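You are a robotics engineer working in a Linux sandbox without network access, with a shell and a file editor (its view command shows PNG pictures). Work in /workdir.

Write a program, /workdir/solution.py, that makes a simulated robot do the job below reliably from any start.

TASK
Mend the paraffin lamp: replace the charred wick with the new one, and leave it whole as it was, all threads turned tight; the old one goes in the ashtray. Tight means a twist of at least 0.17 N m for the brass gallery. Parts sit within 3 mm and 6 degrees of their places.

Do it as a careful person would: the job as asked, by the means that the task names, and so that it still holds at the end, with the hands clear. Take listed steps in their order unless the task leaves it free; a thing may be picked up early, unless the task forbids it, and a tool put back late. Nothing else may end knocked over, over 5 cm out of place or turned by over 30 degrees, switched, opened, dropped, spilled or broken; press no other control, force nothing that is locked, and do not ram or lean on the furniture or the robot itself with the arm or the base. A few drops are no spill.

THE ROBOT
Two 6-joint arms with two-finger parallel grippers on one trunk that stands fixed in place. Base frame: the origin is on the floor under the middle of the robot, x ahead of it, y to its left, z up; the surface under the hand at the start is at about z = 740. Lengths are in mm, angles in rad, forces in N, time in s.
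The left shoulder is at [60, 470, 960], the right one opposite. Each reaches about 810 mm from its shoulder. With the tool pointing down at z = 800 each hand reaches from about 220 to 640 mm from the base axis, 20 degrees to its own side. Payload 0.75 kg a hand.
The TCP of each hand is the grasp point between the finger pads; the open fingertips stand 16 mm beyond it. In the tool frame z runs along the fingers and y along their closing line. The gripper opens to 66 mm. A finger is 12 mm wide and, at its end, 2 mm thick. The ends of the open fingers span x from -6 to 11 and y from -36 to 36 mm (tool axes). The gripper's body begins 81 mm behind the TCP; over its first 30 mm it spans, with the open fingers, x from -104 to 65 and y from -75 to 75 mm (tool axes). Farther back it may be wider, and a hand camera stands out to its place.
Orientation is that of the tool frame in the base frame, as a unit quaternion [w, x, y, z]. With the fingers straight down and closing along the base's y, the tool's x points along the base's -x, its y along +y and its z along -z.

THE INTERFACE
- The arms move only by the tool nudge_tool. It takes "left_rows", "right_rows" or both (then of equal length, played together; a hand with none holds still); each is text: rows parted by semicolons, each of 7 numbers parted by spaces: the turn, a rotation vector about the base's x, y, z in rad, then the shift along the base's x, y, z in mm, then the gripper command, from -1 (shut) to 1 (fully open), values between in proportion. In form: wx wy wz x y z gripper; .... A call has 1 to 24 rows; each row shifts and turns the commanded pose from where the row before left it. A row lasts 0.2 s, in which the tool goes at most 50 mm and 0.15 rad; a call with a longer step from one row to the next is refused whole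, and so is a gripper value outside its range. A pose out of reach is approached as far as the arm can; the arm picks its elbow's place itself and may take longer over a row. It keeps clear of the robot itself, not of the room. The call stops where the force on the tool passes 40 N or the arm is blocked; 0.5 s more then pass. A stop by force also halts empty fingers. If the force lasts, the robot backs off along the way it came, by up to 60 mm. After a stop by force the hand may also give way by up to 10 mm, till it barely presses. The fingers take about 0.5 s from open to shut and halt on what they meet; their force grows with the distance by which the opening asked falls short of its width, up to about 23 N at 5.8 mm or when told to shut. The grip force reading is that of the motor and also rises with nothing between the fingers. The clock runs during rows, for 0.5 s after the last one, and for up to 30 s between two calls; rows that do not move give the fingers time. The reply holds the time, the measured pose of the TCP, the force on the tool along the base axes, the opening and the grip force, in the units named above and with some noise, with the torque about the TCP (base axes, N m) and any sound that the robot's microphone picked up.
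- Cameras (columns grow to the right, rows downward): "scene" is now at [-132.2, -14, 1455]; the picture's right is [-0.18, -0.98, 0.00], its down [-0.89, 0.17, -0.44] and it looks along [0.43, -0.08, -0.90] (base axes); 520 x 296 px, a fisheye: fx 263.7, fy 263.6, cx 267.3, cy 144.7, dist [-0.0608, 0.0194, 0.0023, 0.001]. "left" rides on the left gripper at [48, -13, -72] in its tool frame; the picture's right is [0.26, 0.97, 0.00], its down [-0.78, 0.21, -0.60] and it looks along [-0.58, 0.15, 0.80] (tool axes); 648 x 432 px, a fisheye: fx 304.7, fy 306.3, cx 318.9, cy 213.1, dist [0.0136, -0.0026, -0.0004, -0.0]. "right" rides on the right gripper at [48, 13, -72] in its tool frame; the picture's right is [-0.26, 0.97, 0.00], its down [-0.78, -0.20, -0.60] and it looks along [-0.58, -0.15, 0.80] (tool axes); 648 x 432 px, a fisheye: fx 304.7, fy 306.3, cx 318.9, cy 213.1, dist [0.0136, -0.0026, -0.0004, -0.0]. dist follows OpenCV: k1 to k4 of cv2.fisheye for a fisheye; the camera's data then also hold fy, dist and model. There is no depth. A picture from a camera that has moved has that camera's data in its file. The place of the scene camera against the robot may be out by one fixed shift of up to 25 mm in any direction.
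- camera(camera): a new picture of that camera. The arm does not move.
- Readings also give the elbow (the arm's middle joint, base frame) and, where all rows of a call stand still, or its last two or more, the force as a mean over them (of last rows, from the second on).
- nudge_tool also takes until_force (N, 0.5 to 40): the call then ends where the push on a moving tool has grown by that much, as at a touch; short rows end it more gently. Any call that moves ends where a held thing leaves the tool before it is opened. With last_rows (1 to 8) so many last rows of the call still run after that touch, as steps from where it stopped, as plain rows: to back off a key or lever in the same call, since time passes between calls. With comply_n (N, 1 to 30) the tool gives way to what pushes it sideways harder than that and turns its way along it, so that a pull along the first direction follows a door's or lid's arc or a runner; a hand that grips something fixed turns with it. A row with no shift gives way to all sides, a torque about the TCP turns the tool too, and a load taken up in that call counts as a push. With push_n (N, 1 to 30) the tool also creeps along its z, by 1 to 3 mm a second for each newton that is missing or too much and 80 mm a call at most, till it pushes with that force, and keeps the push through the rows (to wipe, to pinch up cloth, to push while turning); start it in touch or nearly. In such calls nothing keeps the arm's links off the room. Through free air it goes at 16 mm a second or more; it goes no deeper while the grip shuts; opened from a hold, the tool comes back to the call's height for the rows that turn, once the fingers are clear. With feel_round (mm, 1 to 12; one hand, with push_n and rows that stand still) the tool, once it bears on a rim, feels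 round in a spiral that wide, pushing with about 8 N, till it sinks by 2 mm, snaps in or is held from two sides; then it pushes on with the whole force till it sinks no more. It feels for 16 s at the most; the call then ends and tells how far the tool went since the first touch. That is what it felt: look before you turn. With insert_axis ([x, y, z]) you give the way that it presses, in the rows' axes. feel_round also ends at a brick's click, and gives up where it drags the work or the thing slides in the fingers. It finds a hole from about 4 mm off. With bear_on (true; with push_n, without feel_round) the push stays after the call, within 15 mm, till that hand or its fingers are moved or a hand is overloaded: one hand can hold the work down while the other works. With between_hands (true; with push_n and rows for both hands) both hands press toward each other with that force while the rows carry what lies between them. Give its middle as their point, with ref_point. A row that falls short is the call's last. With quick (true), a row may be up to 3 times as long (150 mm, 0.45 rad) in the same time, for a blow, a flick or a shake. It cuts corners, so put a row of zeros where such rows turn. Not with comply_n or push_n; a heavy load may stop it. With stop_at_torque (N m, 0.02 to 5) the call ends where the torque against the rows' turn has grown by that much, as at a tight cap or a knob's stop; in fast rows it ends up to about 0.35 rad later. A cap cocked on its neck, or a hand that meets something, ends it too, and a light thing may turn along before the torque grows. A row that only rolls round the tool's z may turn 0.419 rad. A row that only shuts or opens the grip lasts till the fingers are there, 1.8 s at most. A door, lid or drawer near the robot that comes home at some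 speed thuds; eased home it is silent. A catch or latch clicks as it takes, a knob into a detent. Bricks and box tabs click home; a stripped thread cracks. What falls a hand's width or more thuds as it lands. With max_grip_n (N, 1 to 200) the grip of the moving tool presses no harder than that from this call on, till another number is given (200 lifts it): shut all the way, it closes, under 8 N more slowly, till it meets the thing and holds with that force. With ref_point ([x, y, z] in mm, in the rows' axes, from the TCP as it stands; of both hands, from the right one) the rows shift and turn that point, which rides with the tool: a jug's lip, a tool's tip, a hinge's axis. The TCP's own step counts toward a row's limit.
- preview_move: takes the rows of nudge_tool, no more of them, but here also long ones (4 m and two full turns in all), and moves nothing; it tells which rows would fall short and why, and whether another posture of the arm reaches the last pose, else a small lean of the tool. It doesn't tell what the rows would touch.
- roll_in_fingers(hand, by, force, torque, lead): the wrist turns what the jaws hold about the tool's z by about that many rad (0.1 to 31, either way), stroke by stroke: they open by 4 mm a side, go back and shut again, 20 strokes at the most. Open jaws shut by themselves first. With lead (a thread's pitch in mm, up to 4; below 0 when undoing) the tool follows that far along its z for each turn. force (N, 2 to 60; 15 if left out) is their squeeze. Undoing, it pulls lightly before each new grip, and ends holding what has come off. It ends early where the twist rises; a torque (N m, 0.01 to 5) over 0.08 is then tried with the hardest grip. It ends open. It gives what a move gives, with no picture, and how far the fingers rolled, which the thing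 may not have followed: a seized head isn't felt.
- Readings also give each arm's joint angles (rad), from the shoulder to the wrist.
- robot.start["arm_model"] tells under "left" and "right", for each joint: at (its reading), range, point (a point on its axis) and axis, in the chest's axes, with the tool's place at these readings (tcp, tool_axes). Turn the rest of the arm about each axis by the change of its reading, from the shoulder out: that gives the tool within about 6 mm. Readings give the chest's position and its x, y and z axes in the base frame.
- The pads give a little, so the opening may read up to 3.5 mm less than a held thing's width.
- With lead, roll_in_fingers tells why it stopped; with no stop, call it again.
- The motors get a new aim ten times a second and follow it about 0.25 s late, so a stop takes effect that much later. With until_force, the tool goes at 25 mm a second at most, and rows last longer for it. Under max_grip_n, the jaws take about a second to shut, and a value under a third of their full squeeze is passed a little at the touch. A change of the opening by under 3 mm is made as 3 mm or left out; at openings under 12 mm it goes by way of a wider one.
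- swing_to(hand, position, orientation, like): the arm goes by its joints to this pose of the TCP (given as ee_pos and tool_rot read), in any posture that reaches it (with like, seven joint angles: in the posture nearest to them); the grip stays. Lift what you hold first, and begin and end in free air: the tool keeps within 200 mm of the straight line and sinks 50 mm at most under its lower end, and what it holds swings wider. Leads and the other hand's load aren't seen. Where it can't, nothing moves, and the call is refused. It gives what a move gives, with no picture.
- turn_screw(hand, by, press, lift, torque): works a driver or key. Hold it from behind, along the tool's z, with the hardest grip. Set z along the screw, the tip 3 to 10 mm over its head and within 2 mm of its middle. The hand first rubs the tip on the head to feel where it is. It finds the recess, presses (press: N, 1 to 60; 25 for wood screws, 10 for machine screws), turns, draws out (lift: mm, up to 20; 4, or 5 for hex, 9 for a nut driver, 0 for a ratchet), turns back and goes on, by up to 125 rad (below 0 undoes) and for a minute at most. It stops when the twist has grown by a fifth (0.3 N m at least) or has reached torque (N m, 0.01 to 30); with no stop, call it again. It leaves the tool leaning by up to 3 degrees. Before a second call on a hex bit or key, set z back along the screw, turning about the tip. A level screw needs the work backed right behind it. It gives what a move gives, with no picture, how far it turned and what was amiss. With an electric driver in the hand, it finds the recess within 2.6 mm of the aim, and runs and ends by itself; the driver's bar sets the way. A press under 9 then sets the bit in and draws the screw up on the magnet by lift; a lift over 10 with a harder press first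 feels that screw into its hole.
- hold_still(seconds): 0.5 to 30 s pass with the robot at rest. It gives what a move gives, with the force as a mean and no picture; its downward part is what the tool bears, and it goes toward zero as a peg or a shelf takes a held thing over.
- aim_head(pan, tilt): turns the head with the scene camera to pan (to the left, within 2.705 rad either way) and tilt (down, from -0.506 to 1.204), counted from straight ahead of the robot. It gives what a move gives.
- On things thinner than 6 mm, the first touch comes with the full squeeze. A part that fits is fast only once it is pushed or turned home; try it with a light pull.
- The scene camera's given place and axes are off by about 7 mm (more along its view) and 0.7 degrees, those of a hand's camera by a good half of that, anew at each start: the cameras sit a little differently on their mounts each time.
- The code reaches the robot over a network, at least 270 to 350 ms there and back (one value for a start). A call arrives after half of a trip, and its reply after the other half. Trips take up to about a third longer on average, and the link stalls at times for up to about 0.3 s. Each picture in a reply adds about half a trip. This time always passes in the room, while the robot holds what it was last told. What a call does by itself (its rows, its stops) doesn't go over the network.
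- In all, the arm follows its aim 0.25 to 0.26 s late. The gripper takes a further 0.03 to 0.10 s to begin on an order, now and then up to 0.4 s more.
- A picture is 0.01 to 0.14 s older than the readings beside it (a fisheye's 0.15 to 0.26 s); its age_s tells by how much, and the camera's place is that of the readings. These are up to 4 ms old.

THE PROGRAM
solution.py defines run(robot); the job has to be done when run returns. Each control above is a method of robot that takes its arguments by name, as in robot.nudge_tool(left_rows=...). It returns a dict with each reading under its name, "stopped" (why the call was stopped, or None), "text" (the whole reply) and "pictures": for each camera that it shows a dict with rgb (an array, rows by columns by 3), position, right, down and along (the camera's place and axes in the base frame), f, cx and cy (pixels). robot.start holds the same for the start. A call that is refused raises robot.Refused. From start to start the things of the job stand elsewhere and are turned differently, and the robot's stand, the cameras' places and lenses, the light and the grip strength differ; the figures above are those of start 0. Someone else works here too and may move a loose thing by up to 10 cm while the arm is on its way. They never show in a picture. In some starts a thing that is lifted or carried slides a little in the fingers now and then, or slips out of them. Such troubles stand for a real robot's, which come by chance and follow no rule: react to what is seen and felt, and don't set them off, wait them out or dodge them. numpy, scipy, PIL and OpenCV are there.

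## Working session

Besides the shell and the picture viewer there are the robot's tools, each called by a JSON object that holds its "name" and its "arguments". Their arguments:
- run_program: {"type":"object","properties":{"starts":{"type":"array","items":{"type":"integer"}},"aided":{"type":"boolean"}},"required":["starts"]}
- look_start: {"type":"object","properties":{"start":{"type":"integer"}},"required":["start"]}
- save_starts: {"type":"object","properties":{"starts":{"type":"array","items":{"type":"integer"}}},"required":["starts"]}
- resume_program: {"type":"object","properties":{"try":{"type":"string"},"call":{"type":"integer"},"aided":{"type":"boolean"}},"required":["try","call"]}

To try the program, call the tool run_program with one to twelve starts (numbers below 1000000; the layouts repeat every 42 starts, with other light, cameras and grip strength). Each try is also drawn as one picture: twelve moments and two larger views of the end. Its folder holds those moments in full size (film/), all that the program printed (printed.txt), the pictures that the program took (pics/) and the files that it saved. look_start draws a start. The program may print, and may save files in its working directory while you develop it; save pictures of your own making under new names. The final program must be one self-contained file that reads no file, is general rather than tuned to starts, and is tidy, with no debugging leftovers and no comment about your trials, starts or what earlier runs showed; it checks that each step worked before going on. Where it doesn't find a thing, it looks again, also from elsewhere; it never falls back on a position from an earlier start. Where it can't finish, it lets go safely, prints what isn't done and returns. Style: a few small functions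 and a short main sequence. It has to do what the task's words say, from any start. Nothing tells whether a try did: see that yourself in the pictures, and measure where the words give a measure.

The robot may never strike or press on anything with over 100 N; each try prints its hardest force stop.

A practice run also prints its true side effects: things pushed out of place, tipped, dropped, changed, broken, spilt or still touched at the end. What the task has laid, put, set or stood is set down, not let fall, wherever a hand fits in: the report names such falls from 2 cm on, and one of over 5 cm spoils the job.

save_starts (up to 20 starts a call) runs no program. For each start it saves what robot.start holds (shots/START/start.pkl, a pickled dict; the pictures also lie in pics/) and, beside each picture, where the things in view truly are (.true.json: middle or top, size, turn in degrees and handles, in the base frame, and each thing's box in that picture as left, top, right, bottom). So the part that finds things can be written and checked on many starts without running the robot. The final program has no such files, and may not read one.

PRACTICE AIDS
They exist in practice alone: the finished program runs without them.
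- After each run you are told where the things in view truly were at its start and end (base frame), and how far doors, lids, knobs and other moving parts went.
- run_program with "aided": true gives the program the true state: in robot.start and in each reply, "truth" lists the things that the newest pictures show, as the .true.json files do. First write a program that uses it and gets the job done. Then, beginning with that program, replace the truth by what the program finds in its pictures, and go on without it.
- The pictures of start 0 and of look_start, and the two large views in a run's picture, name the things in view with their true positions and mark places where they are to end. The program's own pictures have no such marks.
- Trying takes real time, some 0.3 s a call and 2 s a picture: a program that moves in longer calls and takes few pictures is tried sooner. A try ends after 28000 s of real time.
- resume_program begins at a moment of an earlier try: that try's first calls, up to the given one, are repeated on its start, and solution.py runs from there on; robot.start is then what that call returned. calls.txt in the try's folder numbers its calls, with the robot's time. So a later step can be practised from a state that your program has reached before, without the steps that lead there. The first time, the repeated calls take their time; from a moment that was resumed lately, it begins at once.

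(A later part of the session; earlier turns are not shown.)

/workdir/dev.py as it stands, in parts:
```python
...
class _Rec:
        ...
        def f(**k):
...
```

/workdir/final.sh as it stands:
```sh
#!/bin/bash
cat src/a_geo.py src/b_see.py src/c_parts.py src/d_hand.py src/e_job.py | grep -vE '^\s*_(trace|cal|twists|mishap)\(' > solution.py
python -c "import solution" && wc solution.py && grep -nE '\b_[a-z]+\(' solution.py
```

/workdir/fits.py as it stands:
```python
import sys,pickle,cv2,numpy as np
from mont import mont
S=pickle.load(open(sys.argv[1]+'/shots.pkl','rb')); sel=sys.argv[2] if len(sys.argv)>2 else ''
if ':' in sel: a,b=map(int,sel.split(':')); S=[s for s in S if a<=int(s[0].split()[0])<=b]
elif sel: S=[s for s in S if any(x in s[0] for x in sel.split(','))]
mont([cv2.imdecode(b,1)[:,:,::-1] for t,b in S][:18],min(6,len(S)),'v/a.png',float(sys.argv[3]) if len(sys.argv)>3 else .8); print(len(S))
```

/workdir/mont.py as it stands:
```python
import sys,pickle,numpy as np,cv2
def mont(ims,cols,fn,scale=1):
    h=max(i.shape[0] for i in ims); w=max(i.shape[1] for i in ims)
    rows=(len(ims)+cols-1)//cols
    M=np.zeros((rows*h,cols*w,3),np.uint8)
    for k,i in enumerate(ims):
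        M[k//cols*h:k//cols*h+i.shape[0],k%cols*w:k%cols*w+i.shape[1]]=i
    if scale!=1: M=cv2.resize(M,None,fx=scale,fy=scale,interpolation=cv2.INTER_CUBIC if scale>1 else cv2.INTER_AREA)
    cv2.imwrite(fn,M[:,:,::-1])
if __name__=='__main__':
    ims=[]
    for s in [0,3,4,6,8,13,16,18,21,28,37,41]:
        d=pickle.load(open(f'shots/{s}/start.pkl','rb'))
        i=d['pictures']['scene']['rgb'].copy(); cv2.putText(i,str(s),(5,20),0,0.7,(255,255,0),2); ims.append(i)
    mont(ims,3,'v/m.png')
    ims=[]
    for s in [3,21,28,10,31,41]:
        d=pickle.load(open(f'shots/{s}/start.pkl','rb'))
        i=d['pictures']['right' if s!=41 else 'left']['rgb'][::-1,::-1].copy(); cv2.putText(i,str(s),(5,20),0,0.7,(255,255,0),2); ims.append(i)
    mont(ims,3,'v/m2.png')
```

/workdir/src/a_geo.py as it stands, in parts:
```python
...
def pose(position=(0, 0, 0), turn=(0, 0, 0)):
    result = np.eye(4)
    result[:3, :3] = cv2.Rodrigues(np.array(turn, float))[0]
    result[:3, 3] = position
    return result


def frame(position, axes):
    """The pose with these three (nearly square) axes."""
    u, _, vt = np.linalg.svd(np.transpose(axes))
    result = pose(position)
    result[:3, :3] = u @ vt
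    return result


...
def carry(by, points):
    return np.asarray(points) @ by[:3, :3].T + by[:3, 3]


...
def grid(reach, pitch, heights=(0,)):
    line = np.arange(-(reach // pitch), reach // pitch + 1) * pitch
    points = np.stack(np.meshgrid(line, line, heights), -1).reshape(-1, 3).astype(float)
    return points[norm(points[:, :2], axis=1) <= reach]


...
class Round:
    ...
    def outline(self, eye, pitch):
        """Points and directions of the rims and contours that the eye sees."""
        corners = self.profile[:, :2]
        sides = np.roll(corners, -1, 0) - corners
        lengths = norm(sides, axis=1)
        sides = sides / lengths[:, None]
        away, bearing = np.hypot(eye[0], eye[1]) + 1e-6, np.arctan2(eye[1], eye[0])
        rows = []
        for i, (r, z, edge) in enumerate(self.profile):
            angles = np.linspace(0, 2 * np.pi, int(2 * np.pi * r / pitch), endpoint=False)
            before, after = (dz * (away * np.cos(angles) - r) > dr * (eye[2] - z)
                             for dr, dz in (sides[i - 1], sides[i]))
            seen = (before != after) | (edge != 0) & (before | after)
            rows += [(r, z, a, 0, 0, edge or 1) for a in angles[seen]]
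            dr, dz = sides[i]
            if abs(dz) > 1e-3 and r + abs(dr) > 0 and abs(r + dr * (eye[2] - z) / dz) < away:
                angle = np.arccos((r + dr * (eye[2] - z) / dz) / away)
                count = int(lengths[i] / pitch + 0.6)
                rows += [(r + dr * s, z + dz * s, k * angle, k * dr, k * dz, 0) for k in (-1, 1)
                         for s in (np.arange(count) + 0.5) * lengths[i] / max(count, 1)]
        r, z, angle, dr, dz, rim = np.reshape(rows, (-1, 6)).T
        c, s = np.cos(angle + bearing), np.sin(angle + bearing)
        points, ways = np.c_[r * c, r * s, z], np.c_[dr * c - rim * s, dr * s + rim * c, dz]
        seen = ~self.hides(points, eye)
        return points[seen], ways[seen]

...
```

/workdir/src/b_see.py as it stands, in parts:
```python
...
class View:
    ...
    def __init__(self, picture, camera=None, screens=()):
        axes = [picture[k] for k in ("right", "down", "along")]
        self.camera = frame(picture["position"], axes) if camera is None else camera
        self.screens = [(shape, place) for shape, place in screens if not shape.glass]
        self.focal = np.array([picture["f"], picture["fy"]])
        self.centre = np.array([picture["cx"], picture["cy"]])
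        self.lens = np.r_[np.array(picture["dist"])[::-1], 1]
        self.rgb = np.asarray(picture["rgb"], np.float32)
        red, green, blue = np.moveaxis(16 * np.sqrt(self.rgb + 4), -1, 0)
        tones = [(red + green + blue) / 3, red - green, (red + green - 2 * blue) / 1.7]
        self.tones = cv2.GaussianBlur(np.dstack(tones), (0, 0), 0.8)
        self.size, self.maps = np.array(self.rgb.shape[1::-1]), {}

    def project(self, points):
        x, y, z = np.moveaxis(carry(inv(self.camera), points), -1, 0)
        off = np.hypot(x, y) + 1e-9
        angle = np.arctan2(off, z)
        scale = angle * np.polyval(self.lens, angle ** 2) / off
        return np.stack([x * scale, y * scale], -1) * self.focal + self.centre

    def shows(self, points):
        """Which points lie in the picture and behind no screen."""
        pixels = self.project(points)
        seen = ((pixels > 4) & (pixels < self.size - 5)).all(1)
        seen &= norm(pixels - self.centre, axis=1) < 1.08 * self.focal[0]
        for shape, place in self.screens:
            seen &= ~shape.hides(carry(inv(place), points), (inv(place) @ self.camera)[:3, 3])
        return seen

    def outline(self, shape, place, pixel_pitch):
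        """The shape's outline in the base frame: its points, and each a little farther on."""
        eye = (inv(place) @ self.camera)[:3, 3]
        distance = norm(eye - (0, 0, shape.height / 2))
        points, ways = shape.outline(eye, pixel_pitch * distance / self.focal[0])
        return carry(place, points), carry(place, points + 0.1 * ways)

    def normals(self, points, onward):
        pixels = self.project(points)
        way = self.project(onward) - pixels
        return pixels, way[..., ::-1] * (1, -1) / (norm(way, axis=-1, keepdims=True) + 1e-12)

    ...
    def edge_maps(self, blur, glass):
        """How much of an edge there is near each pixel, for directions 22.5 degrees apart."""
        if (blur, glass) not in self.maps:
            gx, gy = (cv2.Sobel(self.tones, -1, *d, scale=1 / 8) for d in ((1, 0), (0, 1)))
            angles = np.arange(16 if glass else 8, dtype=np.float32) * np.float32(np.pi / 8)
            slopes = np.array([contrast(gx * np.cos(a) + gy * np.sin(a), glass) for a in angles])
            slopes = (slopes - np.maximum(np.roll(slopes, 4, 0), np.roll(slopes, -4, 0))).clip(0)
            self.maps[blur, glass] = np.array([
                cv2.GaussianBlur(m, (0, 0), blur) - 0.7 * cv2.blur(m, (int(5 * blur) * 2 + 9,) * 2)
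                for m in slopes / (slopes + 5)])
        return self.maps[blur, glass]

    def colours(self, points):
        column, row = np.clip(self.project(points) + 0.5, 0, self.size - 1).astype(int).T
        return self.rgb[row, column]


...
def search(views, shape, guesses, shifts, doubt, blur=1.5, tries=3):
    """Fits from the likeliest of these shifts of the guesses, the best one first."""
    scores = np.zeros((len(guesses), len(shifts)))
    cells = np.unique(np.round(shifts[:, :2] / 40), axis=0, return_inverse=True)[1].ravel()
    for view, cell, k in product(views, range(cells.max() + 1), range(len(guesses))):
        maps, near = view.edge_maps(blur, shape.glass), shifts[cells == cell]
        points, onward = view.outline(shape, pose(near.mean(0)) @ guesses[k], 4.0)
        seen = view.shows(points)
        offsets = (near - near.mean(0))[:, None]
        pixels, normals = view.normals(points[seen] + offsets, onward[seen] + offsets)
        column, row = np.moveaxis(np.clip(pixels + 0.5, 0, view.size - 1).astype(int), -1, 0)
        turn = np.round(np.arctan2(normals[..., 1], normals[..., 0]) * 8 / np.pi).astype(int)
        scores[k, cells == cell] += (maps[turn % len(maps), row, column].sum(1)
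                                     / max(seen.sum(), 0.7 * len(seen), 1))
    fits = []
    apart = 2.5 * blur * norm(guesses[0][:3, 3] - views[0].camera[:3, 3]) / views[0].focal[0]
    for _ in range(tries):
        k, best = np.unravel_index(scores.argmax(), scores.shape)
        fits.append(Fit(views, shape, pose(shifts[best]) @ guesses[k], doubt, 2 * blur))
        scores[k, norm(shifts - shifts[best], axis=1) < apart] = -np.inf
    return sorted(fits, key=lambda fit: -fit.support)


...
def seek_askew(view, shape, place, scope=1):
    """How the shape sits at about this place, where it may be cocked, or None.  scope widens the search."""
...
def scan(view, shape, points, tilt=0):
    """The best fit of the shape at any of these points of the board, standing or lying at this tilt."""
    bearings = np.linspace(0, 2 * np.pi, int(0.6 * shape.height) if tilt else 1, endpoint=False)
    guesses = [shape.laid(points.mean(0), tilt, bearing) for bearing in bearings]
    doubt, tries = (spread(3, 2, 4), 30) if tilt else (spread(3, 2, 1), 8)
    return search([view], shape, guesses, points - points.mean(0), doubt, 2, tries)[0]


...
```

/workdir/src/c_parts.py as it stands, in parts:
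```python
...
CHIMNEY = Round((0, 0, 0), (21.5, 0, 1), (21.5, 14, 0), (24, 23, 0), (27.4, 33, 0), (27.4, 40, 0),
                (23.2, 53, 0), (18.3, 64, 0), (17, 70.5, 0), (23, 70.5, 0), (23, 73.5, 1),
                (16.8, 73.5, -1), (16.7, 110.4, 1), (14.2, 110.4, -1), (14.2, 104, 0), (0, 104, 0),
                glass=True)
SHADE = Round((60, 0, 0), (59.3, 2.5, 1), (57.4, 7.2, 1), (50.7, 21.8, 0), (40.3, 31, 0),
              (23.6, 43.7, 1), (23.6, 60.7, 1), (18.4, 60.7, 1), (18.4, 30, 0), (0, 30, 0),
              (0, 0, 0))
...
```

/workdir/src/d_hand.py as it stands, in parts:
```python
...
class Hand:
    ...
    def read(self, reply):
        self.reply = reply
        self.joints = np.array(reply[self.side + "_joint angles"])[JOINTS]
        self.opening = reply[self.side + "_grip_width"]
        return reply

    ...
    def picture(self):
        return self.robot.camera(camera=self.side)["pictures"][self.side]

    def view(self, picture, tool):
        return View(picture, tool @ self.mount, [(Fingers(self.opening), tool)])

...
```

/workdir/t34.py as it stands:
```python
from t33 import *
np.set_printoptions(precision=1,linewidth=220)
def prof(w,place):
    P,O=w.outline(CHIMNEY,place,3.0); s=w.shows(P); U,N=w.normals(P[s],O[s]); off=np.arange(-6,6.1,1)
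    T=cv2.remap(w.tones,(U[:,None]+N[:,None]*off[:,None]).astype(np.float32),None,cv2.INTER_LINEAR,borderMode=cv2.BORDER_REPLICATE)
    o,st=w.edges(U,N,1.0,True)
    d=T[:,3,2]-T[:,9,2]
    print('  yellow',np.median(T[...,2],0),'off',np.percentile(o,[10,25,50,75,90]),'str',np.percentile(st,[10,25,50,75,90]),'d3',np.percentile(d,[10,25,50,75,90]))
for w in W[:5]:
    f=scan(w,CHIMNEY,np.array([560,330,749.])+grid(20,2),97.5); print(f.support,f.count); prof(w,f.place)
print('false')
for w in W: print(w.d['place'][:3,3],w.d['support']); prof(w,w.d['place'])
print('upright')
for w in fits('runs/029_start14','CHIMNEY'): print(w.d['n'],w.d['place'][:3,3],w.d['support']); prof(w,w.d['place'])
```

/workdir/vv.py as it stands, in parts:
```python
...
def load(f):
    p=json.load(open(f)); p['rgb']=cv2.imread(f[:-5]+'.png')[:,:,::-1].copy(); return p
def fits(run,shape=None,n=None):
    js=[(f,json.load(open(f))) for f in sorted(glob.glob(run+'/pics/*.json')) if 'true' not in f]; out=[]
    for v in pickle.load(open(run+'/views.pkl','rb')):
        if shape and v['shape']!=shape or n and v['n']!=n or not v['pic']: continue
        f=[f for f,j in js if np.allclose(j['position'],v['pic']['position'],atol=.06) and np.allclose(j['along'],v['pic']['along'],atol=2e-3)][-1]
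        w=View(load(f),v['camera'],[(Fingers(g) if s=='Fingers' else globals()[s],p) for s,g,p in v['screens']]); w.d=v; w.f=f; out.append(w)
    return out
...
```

```bash
cd /workdir && cp -r src old/src_029 && python - <<'E'
import re
p='src/a_geo.py'; s=open(p).read()
s=s.replace("""            rows += [(r, z, a, 0, 0, edge or 1) for a in angles[seen]]
""","""            senses = np.where(before == after, edge, np.where(after, 1, -1))
            rows += [(r, z, a, 0, 0, sense) for a, sense in zip(angles[seen], senses[seen])]
""")
open(p,'w').write(s)
E
python t34.py | head -12; cat > t35.py <<'E'
from vv import *
import cProfile,pstats
w=fits('runs/029_start22','CHIMNEY',114)[0]
pr=cProfile.Profile(); pr.enable(); f=scan(w,CHIMNEY,np.array([520,300,749.])+grid(200,2.2),97.5); pr.disable(); print(f.place[:3,3],f.support)
pstats.Stats(pr).sort_stats('tottime').print_stats(8)
w=fits('runs/029_start22','SHADE',34)[0]
pr=cProfile.Profile(); pr.enable(); f=seek_askew(w,SHADE,w.d['guesses'][0],3); pr.disable(); print(f[:3,3])
pstats.Stats(pr).sort_stats('tottime').print_stats(8)
import resource; print(resource.getrusage(0).ru_maxrss/1e3)
E
python t35.py | cut -c1-150
```

```text
0.35376930162102704 184
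  yellow [43.4 43.7 43.2 43.  41.9 39.3 37.1 31.1 27.7 26.5 24.7 24.2 24.1] off [-2.5 -1.4 -0.   0.7  2. ] str [ 0.   0.9  7.7 13.4 32.8] d3 [-2.2  2.7  8.3 15.7 39. ]
0.4119112696476945 98
  yellow [46.4 46.  45.3 44.8 43.9 42.6 40.5 37.4 34.4 31.  28.  25.9 24.8] off [-2.5 -0.6  0.1  1.   2.1] str [ 0.   5.   8.8 12.4 14. ] d3 [ 3.8  8.1 12.3 16.5 18.6]
0.29229704812128016 147
  yellow [39.6 39.2 39.1 38.8 38.  36.9 36.5 34.9 32.5 30.1 27.4 26.6 26.9] off [-2.5 -2.1 -0.1  0.9  2.1] str [ 0.   0.5  6.9 11.2 14.2] d3 [-7.   1.6  8.3 14.9 20.8]
0.27116621277200925 159
  yellow [39.7 39.2 38.9 38.1 36.7 34.9 32.4 30.7 29.2 28.3 26.8 26.2 26.5] off [-2.5 -2.5 -0.5  0.2  1.1] str [ 0.   0.   3.6  8.5 11.5] d3 [-2.   1.7  6.9 13.  16.7]
0.3387259349068673 133
  yellow [44.9 44.7 44.1 43.5 42.3 40.8 39.7 36.2 33.5 30.4 26.9 24.8 24.1] off [-2.5 -1.8 -0.   0.7  1.9] str [ 0.   1.7  9.5 13.4 19.5] d3 [-2.4  6.4 12.2 18.7 26.9]
false
[580.4 210.5 781.3] 0.36447748215105397
[430.5 210.  781.7] 0.3555935654663846
         6816872 function calls in 51.127 seconds

   Ordered by: internal time
   List reduced from 191 to 8 due to restriction <8>

   ncalls  tottime  percall  cumtime  percall filename:lineno(function)
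    21798    8.758    0.000   15.098    0.001 <string>:24(project)
        1    8.406    8.406   51.093   51.093 <string>:118(search)
     6966    7.459    0.001    8.684    0.001 <string>:104(hides)
    42696    3.677    0.000    3.683    0.000 <string>:72(carry)
   133876    3.649    0.000    3.649    0.000 {method 'reduce' of 'numpy.ufunc' objects}
     6966    3.442    0.000   16.020    0.002 <string>:116(outline)
     6966    2.296    0.000   19.591    0.003 <string>:47(normals)


[515.8 228.8 883.6]
         418998 function calls (415198 primitive calls) in 62.381 seconds

   Ordered by: internal time
   List reduced from 188 to 8 due to restriction <8>

   ncalls  tottime  percall  cumtime  percall filename:lineno(function)
     1614   21.839    0.014   33.456    0.021 <string>:24(project)
        2   12.567    6.284   62.375   31.188 <string>:118(search)
     3046    6.404    0.002    6.404    0.002 <string>:72(carry)
     8862    5.129    0.001    5.129    0.001 {method 'reduce' of 'numpy.ufunc' objects}
      358    4.110    0.011   43.115    0.120 <string>:47(normals)
      716    2.310    0.003    2.618    0.004 <string>:104(hides)


621.336
```

```bash
cd /workdir && grep -nE 'truth (wick|ashtray)|fit WICK|blue|==|^the' runs/029_start1/trace.txt | cut -c1-150 | head -50; python fits.py runs/029_start1 WICK,blue .7
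```

```text
1:== [0] t=0 step 1 get_ready 
2:      [1] truth wick [365.0, 62.0, 769.0] yaw 136.0 tilt 0 foot 749.0
6:      [1] truth ashtray [430.0, -30.0, 758.0] yaw -90.0 tilt 0 foot 749.0
15:== [14] t=28 step 2 attempt shade
74:== [59] t=137 step 3 attempt chimney
114:== [86] t=203 step 4 attempt gallery
196:== [153] t=379 step 5 attempt cone
263:== [200] t=503 step 6 attempt charred wick
265:   [202] fit WICK at [374.5  63.4 748.9] d=[-115.1  -58.    -0.1] tilt 0.2 sup 0.69/0.39 n 78 (0.5s)
267:   [204] blue [439.4 -31.  749. ]
284:   [217] fit WICK at [427.8 -10.4 796.7] d=[ 2.2 -1.7 -1.2] tilt 1.0 sup 0.65/0.00 n 185 (0.2s)
287:   [217] blue [441.4 -32.  749. ]
310:   [232] fit WICK at [428.2 -14.3 751.9] d=[-0.7  0.5 -1. ] tilt 0.2 sup 0.69/0.00 n 171 (0.1s)
311:   [232] fit WICK at [428.2 -14.3 751.9] d=[-0.7  0.6 -1. ] tilt 0.3 sup 0.70/0.48 n 171 (0.7s)
313:== [232] t=566 step 7 attempt new wick
314:      [233] truth wick [422.0, 55.0, 761.0] yaw 105.0 tilt 74 foot 739.0
316:   [235] fit WICK at [382.4  64.8 750.5] d=[7.9 1.4 1.7] tilt 0.1 sup 0.11/0.10 n 169 (0.1s)
317:   [235] fit WICK at [430.1 -18.5 750.3] d=[ 55.6 -82.    1.5] tilt 0.3 sup 0.66/0.00 n 126 (0.2s)
319:   [237] fit WICK at [416.6  61.  749.1] d=[-17.2   3.4   0.1] tilt 0.0 sup 0.27/0.21 n 80 (0.4s)
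321:   [239] fit WICK at [457.   91.  748.6] d=[ 26.7 -77.3  -0.4] tilt 0.2 sup 0.35/0.32 n 76 (0.4s)
323:   [241] fit WICK at [429.2  53.5 749.2] d=[-14.9  73.3   0.2] tilt 0.0 sup 0.37/0.33 n 87 (0.4s)
325:   [243] fit WICK at [562.9 370.4 747.8] d=[ 55.5 239.5  -0.6] tilt 0.2 sup 0.42/0.42 n 73 (0.4s)
327:   [245] fit WICK at [435.5  57.8 748.6] d=[-73.3  76.7   0.2] tilt 0.0 sup 0.36/0.35 n 85 (0.4s)
329:   [247] fit WICK at [416.6  77.6 748.4] d=[ -88.5 -196.6   -0. ] tilt 0.0 sup 0.24/0.09 n 74 (0.4s)
331:   [249] fit WICK at [371.  536.1 748.4] d=[-137.7   62.7   -0. ] tilt 0.1 sup 0.26/0.26 n 84 (0.4s)
333:   [251] fit WICK at [451.8  55.8 755.8] d=[-1.9 -1.8 -0.1] tilt 76.3 sup 0.49/0.49 n 86 (6.4s)
335:   [253] fit WICK at [451.7  53.7 756.2] d=[-0.  -2.4  0.3] tilt 76.0 sup 0.60/0.50 n 136 (0.7s)
337:   [255] fit WICK at [450.8  52.8 757.4] d=[-1.  -0.9  1.2] tilt 75.9 sup 0.56/0.54 n 191 (0.1s)
338:   [255] fit WICK at [451.1  53.3 754.9] d=[-0.6 -0.4 -1.3] tilt 74.3 sup 0.58/0.57 n 189 (0.8s)
347:      [263] truth wick [422.0, 54.0, 762.0] yaw 100.0 tilt 75 foot 739.0
349:      [264] truth wick [422.0, 52.0, 779.0] yaw 100.0 tilt 75 foot 757.0
350:      [265] truth wick [425.0, 56.0, 783.0] yaw 101.0 tilt 75 foot 761.0
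352:      [266] truth wick [428.0, 49.0, 761.0] yaw 82.0 tilt 74 foot 740.0
356:   [272] fit WICK at [431.3  53.2 748.8] d=[-52.9   9.8  -0.2] tilt 0.2 sup 0.34/0.27 n 84 (0.7s)
358:   [274] fit WICK at [474.   97.7 749. ] d=[-10.4 -58.    0. ] tilt 0.1 sup 0.50/0.35 n 40 (0.6s)
360:   [276] fit WICK at [418.3  52.7 749.5] d=[-71.8  83.5   0.5] tilt 0.1 sup 0.38/0.37 n 86 (0.5s)
362:   [278] fit WICK at [560.8 367.3 749.6] d=[ 53.5 236.3   1.2] tilt 0.2 sup 0.42/0.42 n 74 (0.6s)
364:   [280] fit WICK at [441.5  50.7 748.2] d=[-67.3  69.6  -0.2] tilt 0.1 sup 0.37/0.31 n 81 (0.5s)
366:   [282] fit WICK at [422.8  71.4 748.3] d=[ -82.4 -202.9   -0.1] tilt 0.1 sup 0.34/0.33 n 74 (0.6s)
368:   [284] fit WICK at [370.8 535.9 748.2] d=[-138.    62.5   -0.2] tilt 0.2 sup 0.26/0.25 n 84 (0.6s)
370:   [286] fit WICK at [456.5  44.  755.9] d=[-47.6   0.6   0. ] tilt 74.9 sup 0.68/0.46 n 88 (8.6s)
372:   [288] fit WICK at [455.9  44.3 755.3] d=[-1.3 -4.7 -0.6] tilt 73.9 sup 0.62/0.41 n 136 (0.9s)
374:the left hand can't get at [456.  44. 755.]
381:the right hand can't get at [456.  44. 755.]
382:the left hand can't get at [456.  44. 755.]
383:the right hand can't get at [456.  44. 755.]
384:the left hand can't get at [456.  44. 755.]
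385:the right hand can't get at [456.  44. 755.]
386:the left hand can't get at [456.  44. 755.]
29
```

View /workdir/runs/029_start1/film.png

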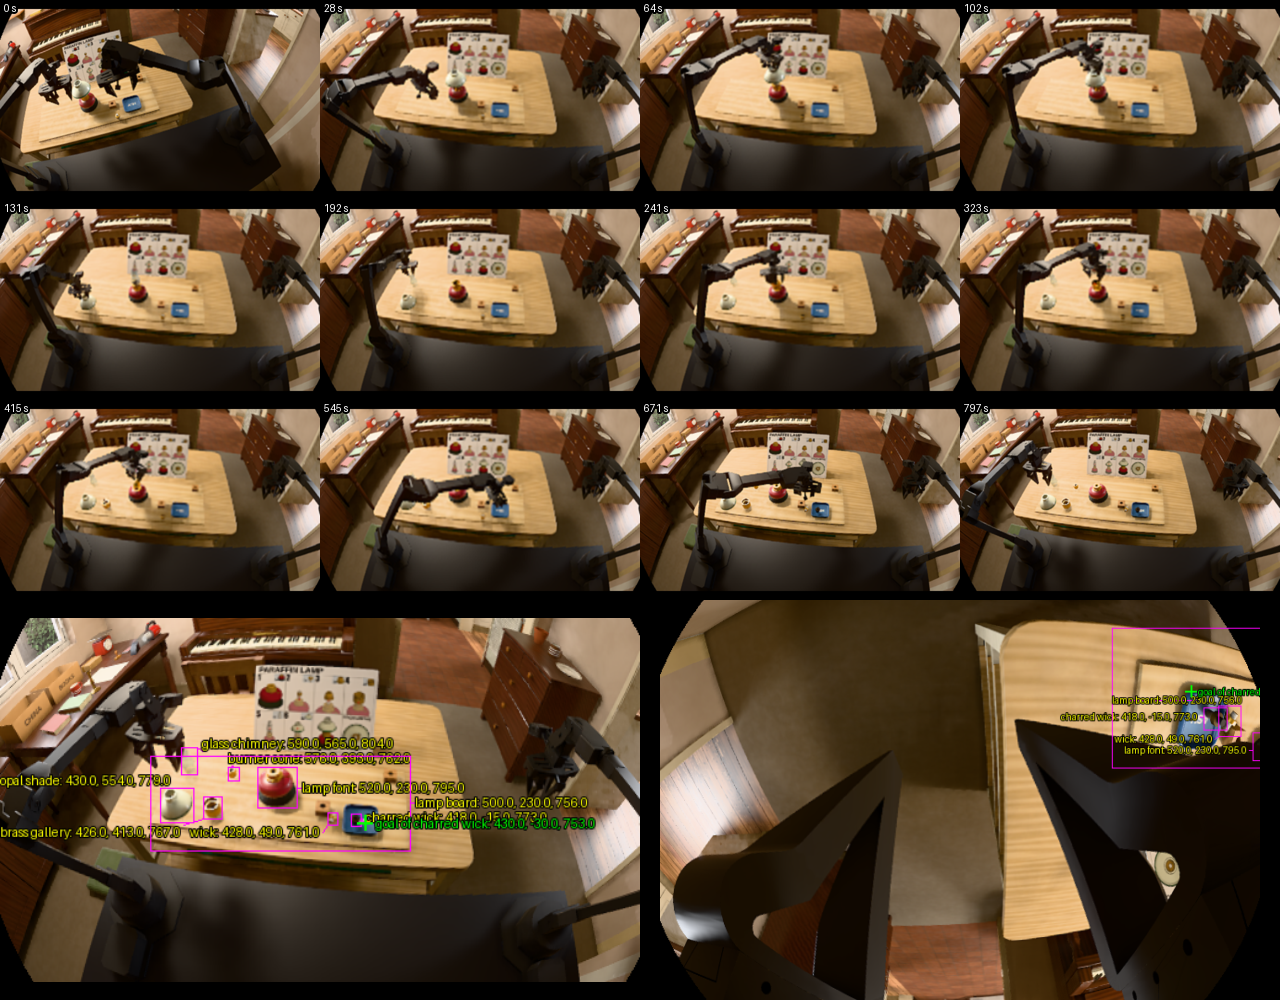

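```bash
cd /workdir && cat > t36.py <<'E'
import glob,re,numpy as np
tot=0
for f in sorted(glob.glob('runs/0[012]*/trace.txt')):
    L=open(f).read().split('\n')
    if not any('truth' in l for l in L) or not any('get_ready' in l or '[1] truth' in l for l in L): continue
    tot+=1; last={}; closed=False; step=''
    for l in L:
        if l.startswith('=='): step=l
        m=re.search(r'shut_on',l)
        if m: closed=True
        m=re.search(r'\[(\d+)\] truth (.*) \[(.*)\] yaw (\S+) tilt (\S+) foot (\S+)',l)
        if m:
            p=np.array(eval(m[3])); n=m[2]
            if n in last:
                q,foot=last[n]
                if np.linalg.norm(p[:2]-q[:2])>9 and foot<750.5 and float(m[6])<750.5: print(f[5:-10],m[1],n,q,'->',p,'tilt',m[5],'|',step[:60])
            last[n]=p,float(m[6])
print(tot)
E
python t36.py; python - <<'E'
import json
for t in json.load(open('/workdir/shots/1/pics/000_scene.true.json'))['things']: print({k:v for k,v in t.items() if k!='box'})
E
```

```text
026_start46 180 wick [565. 102. 769.] -> [542. 190. 761.] tilt 74 | == [175] t=308 step 8 transfer new wick
026_start49 73 lamp font [470.  80. 795.] -> [452.  94. 815.] tilt 23 | == [45] t=93 step 3 transfer chimney
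026_start49 79 lamp font [455.  94. 813.] -> [426. 123. 824.] tilt 54 | == [45] t=93 step 3 transfer chimney
026_start49 81 lamp font [426. 124. 824.] -> [467.  77. 795.] tilt 0 | == [45] t=93 step 3 transfer chimney
026_start49 88 lamp font [467.  77. 795.] -> [455.  83. 808.] tilt 14 | == [45] t=93 step 3 transfer chimney
026_start49 94 lamp font [459.  81. 804.] -> [434. 100. 822.] tilt 37 | == [45] t=93 step 3 transfer chimney
026_start49 100 lamp font [434.  95. 820.] -> [410. 127. 823.] tilt 64 | == [45] t=93 step 3 transfer chimney
026_start6 267 burner cone [527. 345. 762.] -> [469. 341. 762.] tilt 0 | == [266] t=471 step 9 transfer cone
029_start1 233 wick [365.  62. 769.] -> [422.  55. 761.] tilt 74 | == [232] t=566 step 7 attempt new wick
029_start17 323 burner cone [476. 343. 762.] -> [394. 294. 762.] tilt 0 | == [322] t=641 step 8 attempt cone
029_start8 257 burner cone [477. 394. 762.] -> [421. 409. 762.] tilt 0 | == [256] t=479 step 8 attempt cone
23
{'name': 'wick', 'centre': [365.0, 62.0, 769.0], 'size': [25.0, 25.0, 41.0], 'yaw': 136.0, 'tilt': 0, 'foot_top_z': [749.0, 790.0]}
{'name': 'glass chimney', 'centre': [520.0, 230.0, 903.0], 'size': [55.0, 55.0, 110.0], 'yaw': -90.0, 'tilt': 0, 'foot_top_z': [848.0, 958.0]}
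{'name': 'opal shade', 'centre': [520.0, 230.0, 915.0], 'size': [120.0, 117.0, 60.0], 'yaw': -90.0, 'tilt': 0, 'foot_top_z': [885.0, 945.0]}
{'name': 'brass gallery', 'centre': [520.0, 230.0, 843.0], 'size': [50.0, 50.0, 37.0], 'yaw': -90.0, 'tilt': 0, 'foot_top_z': [825.0, 862.0]}
{'name': 'dish', 'top': [430.0, -30.0, 753.0], 'size': [94.0, 94.0], 'yaw': -90.0}
{'name': 'ashtray', 'centre': [430.0, -30.0, 758.0], 'size': [100.0, 100.0, 18.0], 'yaw': -90.0, 'tilt': 0, 'foot_top_z': [749.0, 767.0]}
{'name': 'lamp font', 'centre': [520.0, 230.0, 795.0], 'size': [120.0, 120.0, 92.0], 'yaw': -90.0, 'tilt': 0, 'foot_top_z': [749.0, 841.0]}
{'name': 'lamp board', 'centre': [500.0, 230.0, 756.0], 'size': [800.0, 300.0, 33.0], 'yaw': -90.0, 'tilt': 0, 'foot_top_z': [740.0, 773.0]}
```

```bash
cd /workdir && python - <<'E'
p='src/b_see.py'; s=open(p).read()
s=s.replace('''        self.focal = np.array([picture["f"], picture["fy"]])
        self.centre = np.array([picture["cx"], picture["cy"]])
        self.lens = np.r_[np.array(picture["dist"])[::-1], 1]
''','''        self.focal = np.float32([picture["f"], picture["fy"]])
        self.centre = np.float32([picture["cx"], picture["cy"]])
        self.lens = np.float32([*picture["dist"][::-1], 1])
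''')
s=s.replace('''        self.size, self.maps = np.array(self.rgb.shape[1::-1]), {}

    def project(self, points):
        x, y, z = np.moveaxis(carry(inv(self.camera), points), -1, 0)
        off = np.hypot(x, y) + 1e-9
        angle = np.arctan2(off, z)
        scale = angle * np.polyval(self.lens, angle ** 2) / off
        return np.stack([x * scale, y * scale], -1) * self.focal + self.centre

    def shows(self, points):
        """Which points lie in the picture and behind no screen."""
        pixels = self.project(points)
        seen = ((pixels > 4) & (pixels < self.size - 5)).all(1)
''','''        self.size, self.maps = np.array(self.rgb.shape[1::-1]), {}
        self.heeded = np.ones(self.rgb.shape[:2], np.uint8)

    def image(self, x, y, z):
        """The columns and rows of points in the camera's frame."""
        off = np.sqrt(x * x + y * y) + 1e-9
        angle = np.arctan2(off, z)
        scale = angle * np.polyval(self.lens, angle * angle) / off
        return x * scale * self.focal[0] + self.centre[0], y * scale * self.focal[1] + self.centre[1]

    def project(self, points):
        return np.stack(self.image(*carry(inv(self.camera), points).T), -1)

    def index(self, columns, rows):
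        """Where these pixels are in an array of the picture."""
        return tuple(np.clip(v + 0.5, 0, n - 1).astype(int) for v, n in zip((rows, columns), self.rgb.shape))

    def ignore(self, shape, place):
        """Pay no heed to the pixels that show this."""
        pixels = self.project(self.outline(shape, place, 3.0)[0]).astype(np.int32)
        if len(pixels):
            cv2.fillConvexPoly(self.heeded, cv2.convexHull(pixels), 0)
            cv2.polylines(self.heeded, [cv2.convexHull(pixels)], True, 0, 7)

    def shows(self, points):
        """Which points lie in the heeded part of the picture, and behind no screen."""
        pixels = self.project(points)
        seen = ((pixels > 4) & (pixels < self.size - 5)).all(1) & (self.heeded[self.index(*pixels.T)] > 0)
''')
s=s.replace('''                for m in slopes / (slopes + 5)])
        return self.maps[blur, glass]

    def colours(self, points):
        column, row = np.clip(self.project(points) + 0.5, 0, self.size - 1).astype(int).T
        return self.rgb[row, column]
''','''                for m in self.heeded * slopes / (slopes + 5)])
        return self.maps[blur, glass]

    def rate(self, shape, place, shifts, blur):
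        """How near to edges the shape's outline lies, at each of these small shifts of its place."""
        maps, (points, onward) = self.edge_maps(blur, shape.glass), self.outline(shape, place, 4.0)
        seen = self.shows(points)
        normals = self.normals(points[seen], onward[seen])[1]
        turns = np.round(np.arctan2(normals[:, 1], normals[:, 0]) * 8 / np.pi).astype(int) % len(maps)
        points, shifts = np.float32(carry(inv(self.camera), points[seen])), np.float32(shifts @ self.camera[:3, :3])
        sums = [maps[(turns, *self.index(*self.image(*map(np.add.outer, some.T, points.T))))].sum(1)
                for some in np.array_split(shifts, 1 + len(shifts) // 150)]
        return np.concatenate(sums) / max(seen.sum(), 0.7 * len(seen), 1)

    def colours(self, points):
        return self.rgb[self.index(*self.project(points).T)]
''')
a=s.index('    for view, cell, k in product(views'); b=s.index('    fits = []\n')
s=s[:a]+'''    for view, cell in product(views, range(cells.max() + 1)):
        near = shifts[cells == cell]
        scores[:, cells == cell] += [view.rate(shape, pose(near.mean(0)) @ guess, near - near.mean(0), blur)
                                     for guess in guesses]
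'''+s[b:]
s=s.replace('''    apart = 2.5 * blur''','''    spacing = 2.5 * blur''').replace('axis=1) < apart]','axis=1) < spacing]')
open(p,'w').write(s)
E
python t35.py | cut -c1-150
```

```text
[540.9 277.7 781.5] 0.34826121852548375
         7125541 function calls in 21.828 seconds

   Ordered by: internal time
   List reduced from 201 to 8 due to restriction <8>

   ncalls  tottime  percall  cumtime  percall filename:lineno(function)
     6966    6.468    0.001    7.458    0.001 <string>:104(hides)
     6966    2.737    0.000   13.350    0.002 <string>:116(outline)
     6666    1.773    0.000   20.246    0.003 <string>:96(rate)
   334368    1.040    0.000    1.040    0.000 <string>:126(<genexpr>)
   143776    0.829    0.000    0.829    0.000 {method 'reduce' of 'numpy.ufunc' objects}
    38364    0.808    0.000    1.468    0.000 <string>:25(image)
     6966    0.684    0.000    1.734    0.000 <string>:176(hides)


[515.8 228.8 883.6]
         580214 function calls (576414 primitive calls) in 7.304 seconds

   Ordered by: internal time
   List reduced from 198 to 8 due to restriction <8>

   ncalls  tottime  percall  cumtime  percall filename:lineno(function)
      716    2.142    0.003    2.403    0.003 <string>:104(hides)
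      178    1.921    0.011    5.052    0.028 <string>:96(rate)
     6598    0.760    0.000    1.196    0.000 <string>:25(image)
    21184    0.284    0.000    0.284    0.000 {method 'astype' of 'numpy.ndarray' objects}
    13668    0.282    0.000    0.282    0.000 {method 'reduce' of 'numpy.ufunc' objects}
      358    0.170    0.000    1.574    0.004 <string>:116(outline)


198.768
```

```bash
cd /workdir && cat t19.py; cat > t37.py <<'E'
from vv import *
W=[fits('runs/029_start1','WICK',n)[0] for n in (286,288,253)]
site=np.array([529.4,230,749.]); out=[]
for w in W:
    s=4; im=cv2.resize(w.rgb.astype(np.uint8),None,fx=s,fy=s,interpolation=cv2.INTER_CUBIC)
    c=site+(-70,-150,0); A=[]
    for z in (0,24):
        U=w.project(c+np.array([(-18,-18,z),(18,-18,z),(18,18,z),(-18,18,z)])); A+=list(U); cv2.polylines(im,[np.round((U+.5)*s).astype(np.int32)],True,(0,255,255))
    a=np.linspace(0,6.3,60); U=w.project(np.array([441.4,-32,767])+np.c_[50*np.cos(a),50*np.sin(a),0*a]); A+=list(U); cv2.polylines(im,[np.round((U+.5)*s).astype(np.int32)],True,(255,0,255))
    lo=np.maximum(np.min(A,0)-20,0).astype(int)*s; hi=(np.max(A,0)+20).astype(int)*s
    x=im[lo[1]:hi[1],lo[0]:hi[0]][::-1,::-1]; out.append(cv2.resize(x,None,fx=650/x.shape[1],fy=650/x.shape[1]))
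mont(out,3,'v/a.png',1)
E
python t37.py
```

```text
import json,pickle,os,numpy as np,time,sys
for f in ('a_geo','b_see','c_parts','d_hand','e_job'): exec(open(f'src/{f}.py').read())
np.set_printoptions(precision=0,suppress=True)
class R: pass
X={4:{'wick':(566,103)},18:{'wick':(277,90),'ashtray':(330,-30)},28:{'wick':(516,3)},41:{'ashtray':(330,-30)},27:{'ashtray':(330,-30)}}
def layout(s,dx=0):
    T={}
    for c in ['scene','left','right']:
        for t in json.load(open(f'shots/{s}/pics/000_{c}.true.json'))['things']: T[t['name']]=t.get('centre')
    T.update(X.get(s,{}))
    r=R(); r.start=pickle.load(open(f'shots/{s}/start.pkl','rb')); j=Job(r)
    P=lambda n: np.array([T[n][0]+dx,T[n][1],749.])
    j.site=P('lamp font'); j.set_lamp(pose(j.site)); j.new_wick.place=pose(P('wick')); j.ashtray=P('ashtray'); return j
if __name__=='__main__':
  for s in range(42):
    j=layout(s,float(sys.argv[1]) if len(sys.argv)>1 else 0); out=[]; t0=time.time(); w=j.new_wick.place[:2,3]-j.site[:2]
    def st(p,f,*a):
        try: t=f(*a)
        except Trouble as e: out.append(j.hand.side+' '+p.name[:4]+' FAIL'); return None
        if isinstance(t,tuple): t,j.hand.hold=t; j.hand.load=p
        b=np.arctan2(-t[0,1],t[1,1])-j.hand.bearing(t[:3,3]); l=np.degrees(np.arccos(-t[2,2]))
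        if abs(b)>.1 or abs(l-p.leans[0])>1: out.append('%s %.0f/%.1f'%(p.name[:4],l,b))
        return True
    def swap(): j.hand,j.other=j.other,j.hand
    for p in reversed(j.covers):
        st(p,j.grasp,p); j.stack.remove(p); p.place=None; j.screwed=j.gallery in j.stack; q=j.bare_place(j.site+p.spot); st(p,j.setting,q); p.place=q
        if norm(q[:3,3]-j.site-p.spot)>1: out.append('%s spot %s'%(p.name[:4],q[:2,3]-j.site[:2]))
    p=j.old_wick; st(p,j.grasp,p); j.stack=[]; p.place=None
    if not st(p,j.setting,raised(j.ashtray_floor(),45)) or not st(p,j.setting,j.ashtray_floor()):
        sp=j.bare_place(MIDDLE); out.append(sp[:3,3]); swap(); p.place=sp; st(p,j.grasp,p); p.place=None; st(p,j.setting,j.ashtray_floor()); swap()
    p.place=j.ashtray_floor()
    for p in (j.new_wick,*j.covers):
        if not st(p,j.grasp,p): swap(); st(p,j.grasp,p); p.place=None; st(p,j.setting,j.over_lamp()); swap(); j.stack.append(p); j.set_lamp(j.lamp); continue
        p.place=None; st(p,j.setting,j.over_lamp()); j.stack.append(p); j.set_lamp(j.lamp)
        if p is j.gallery: p.place=raised(p.place,4); j.screwed=True; st(p,j.grasp,p)
    print(s,j.site[:2],w,j.ashtray[:2]-j.site[:2],' '.join(map(str,out)),'%.1fs'%(time.time()-t0))
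```

View /workdir/v/a.png

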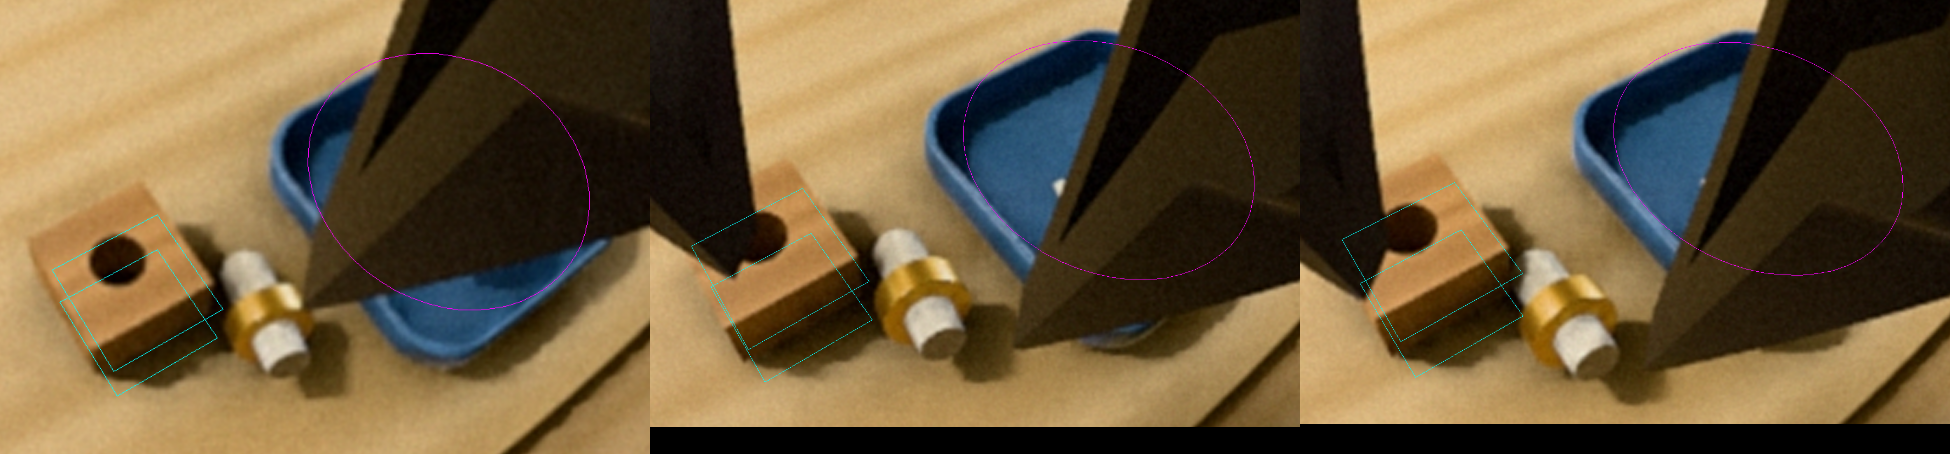

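```bash
cd /workdir && cat > t37.py <<'E'
from vv import *
out=[]
for st in (1,3,8,9,10,14,15,17,19,25):
    run=f'runs/029_start{st}'
    S=pickle.load(open(run+'/states.pkl','rb')); s=S[max(S)]; site=s['job']['site']; ash=s['job']['ashtray']
    w=fits(run,'WICK')[0]
    k=4; im=cv2.resize(w.rgb.astype(np.uint8),None,fx=k,fy=k,interpolation=cv2.INTER_CUBIC); A=[]
    for b in ((-60,-150,0),(80,-350,0)):
      for z in (0,24):
        U=w.project(site+b+np.array([(-20,-20,z),(20,-20,z),(20,20,z),(-20,20,z)])); A+=list(U); cv2.polylines(im,[np.round((U+.5)*k).astype(np.int32)],True,(0,255,255),2)
    a=np.linspace(0,6.3,60); U=w.project(ash+(0,0,18)+np.c_[50*np.cos(a),50*np.sin(a),0*a]); A+=list(U); cv2.polylines(im,[np.round((U+.5)*k).astype(np.int32)],True,(255,0,255),2)
    lo=np.maximum(np.min(A,0)-20,0).astype(int)*k; hi=(np.max(A,0)+20).astype(int)*k
    x=im[lo[1]:hi[1],lo[0]:hi[0]][::-1,::-1]; f=480/max(x.shape[:2]); out.append(cv2.resize(x,None,fx=f,fy=f,interpolation=cv2.INTER_AREA))
mont(out,4,'v/a.png',1)
for s in range(42):
    for t in json.load(open(f'shots/{s}/pics/000_scene.true.json'))['things']:
        if t['name']=='ashtray': print(t['yaw'],end=' ')
E
python t37.py
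```

```text
-90.0 -90.0 -97.0 -179.0 -5.0 -90.0 -126.0 -11.0 -90.0 -90.0 -90.0 -97.0 -90.0 -65.0 -105.0 -90.0 34.0 -90.0 95.0 -90.0 -90.0 -82.0 -90.0 21.0 -90.0 -107.0 -90.0 -24.0 -90.0 93.0 -90.0 -90.0 162.0 -123.0 -54.0 100.0 -12.0 -158.0 -171.0 
```

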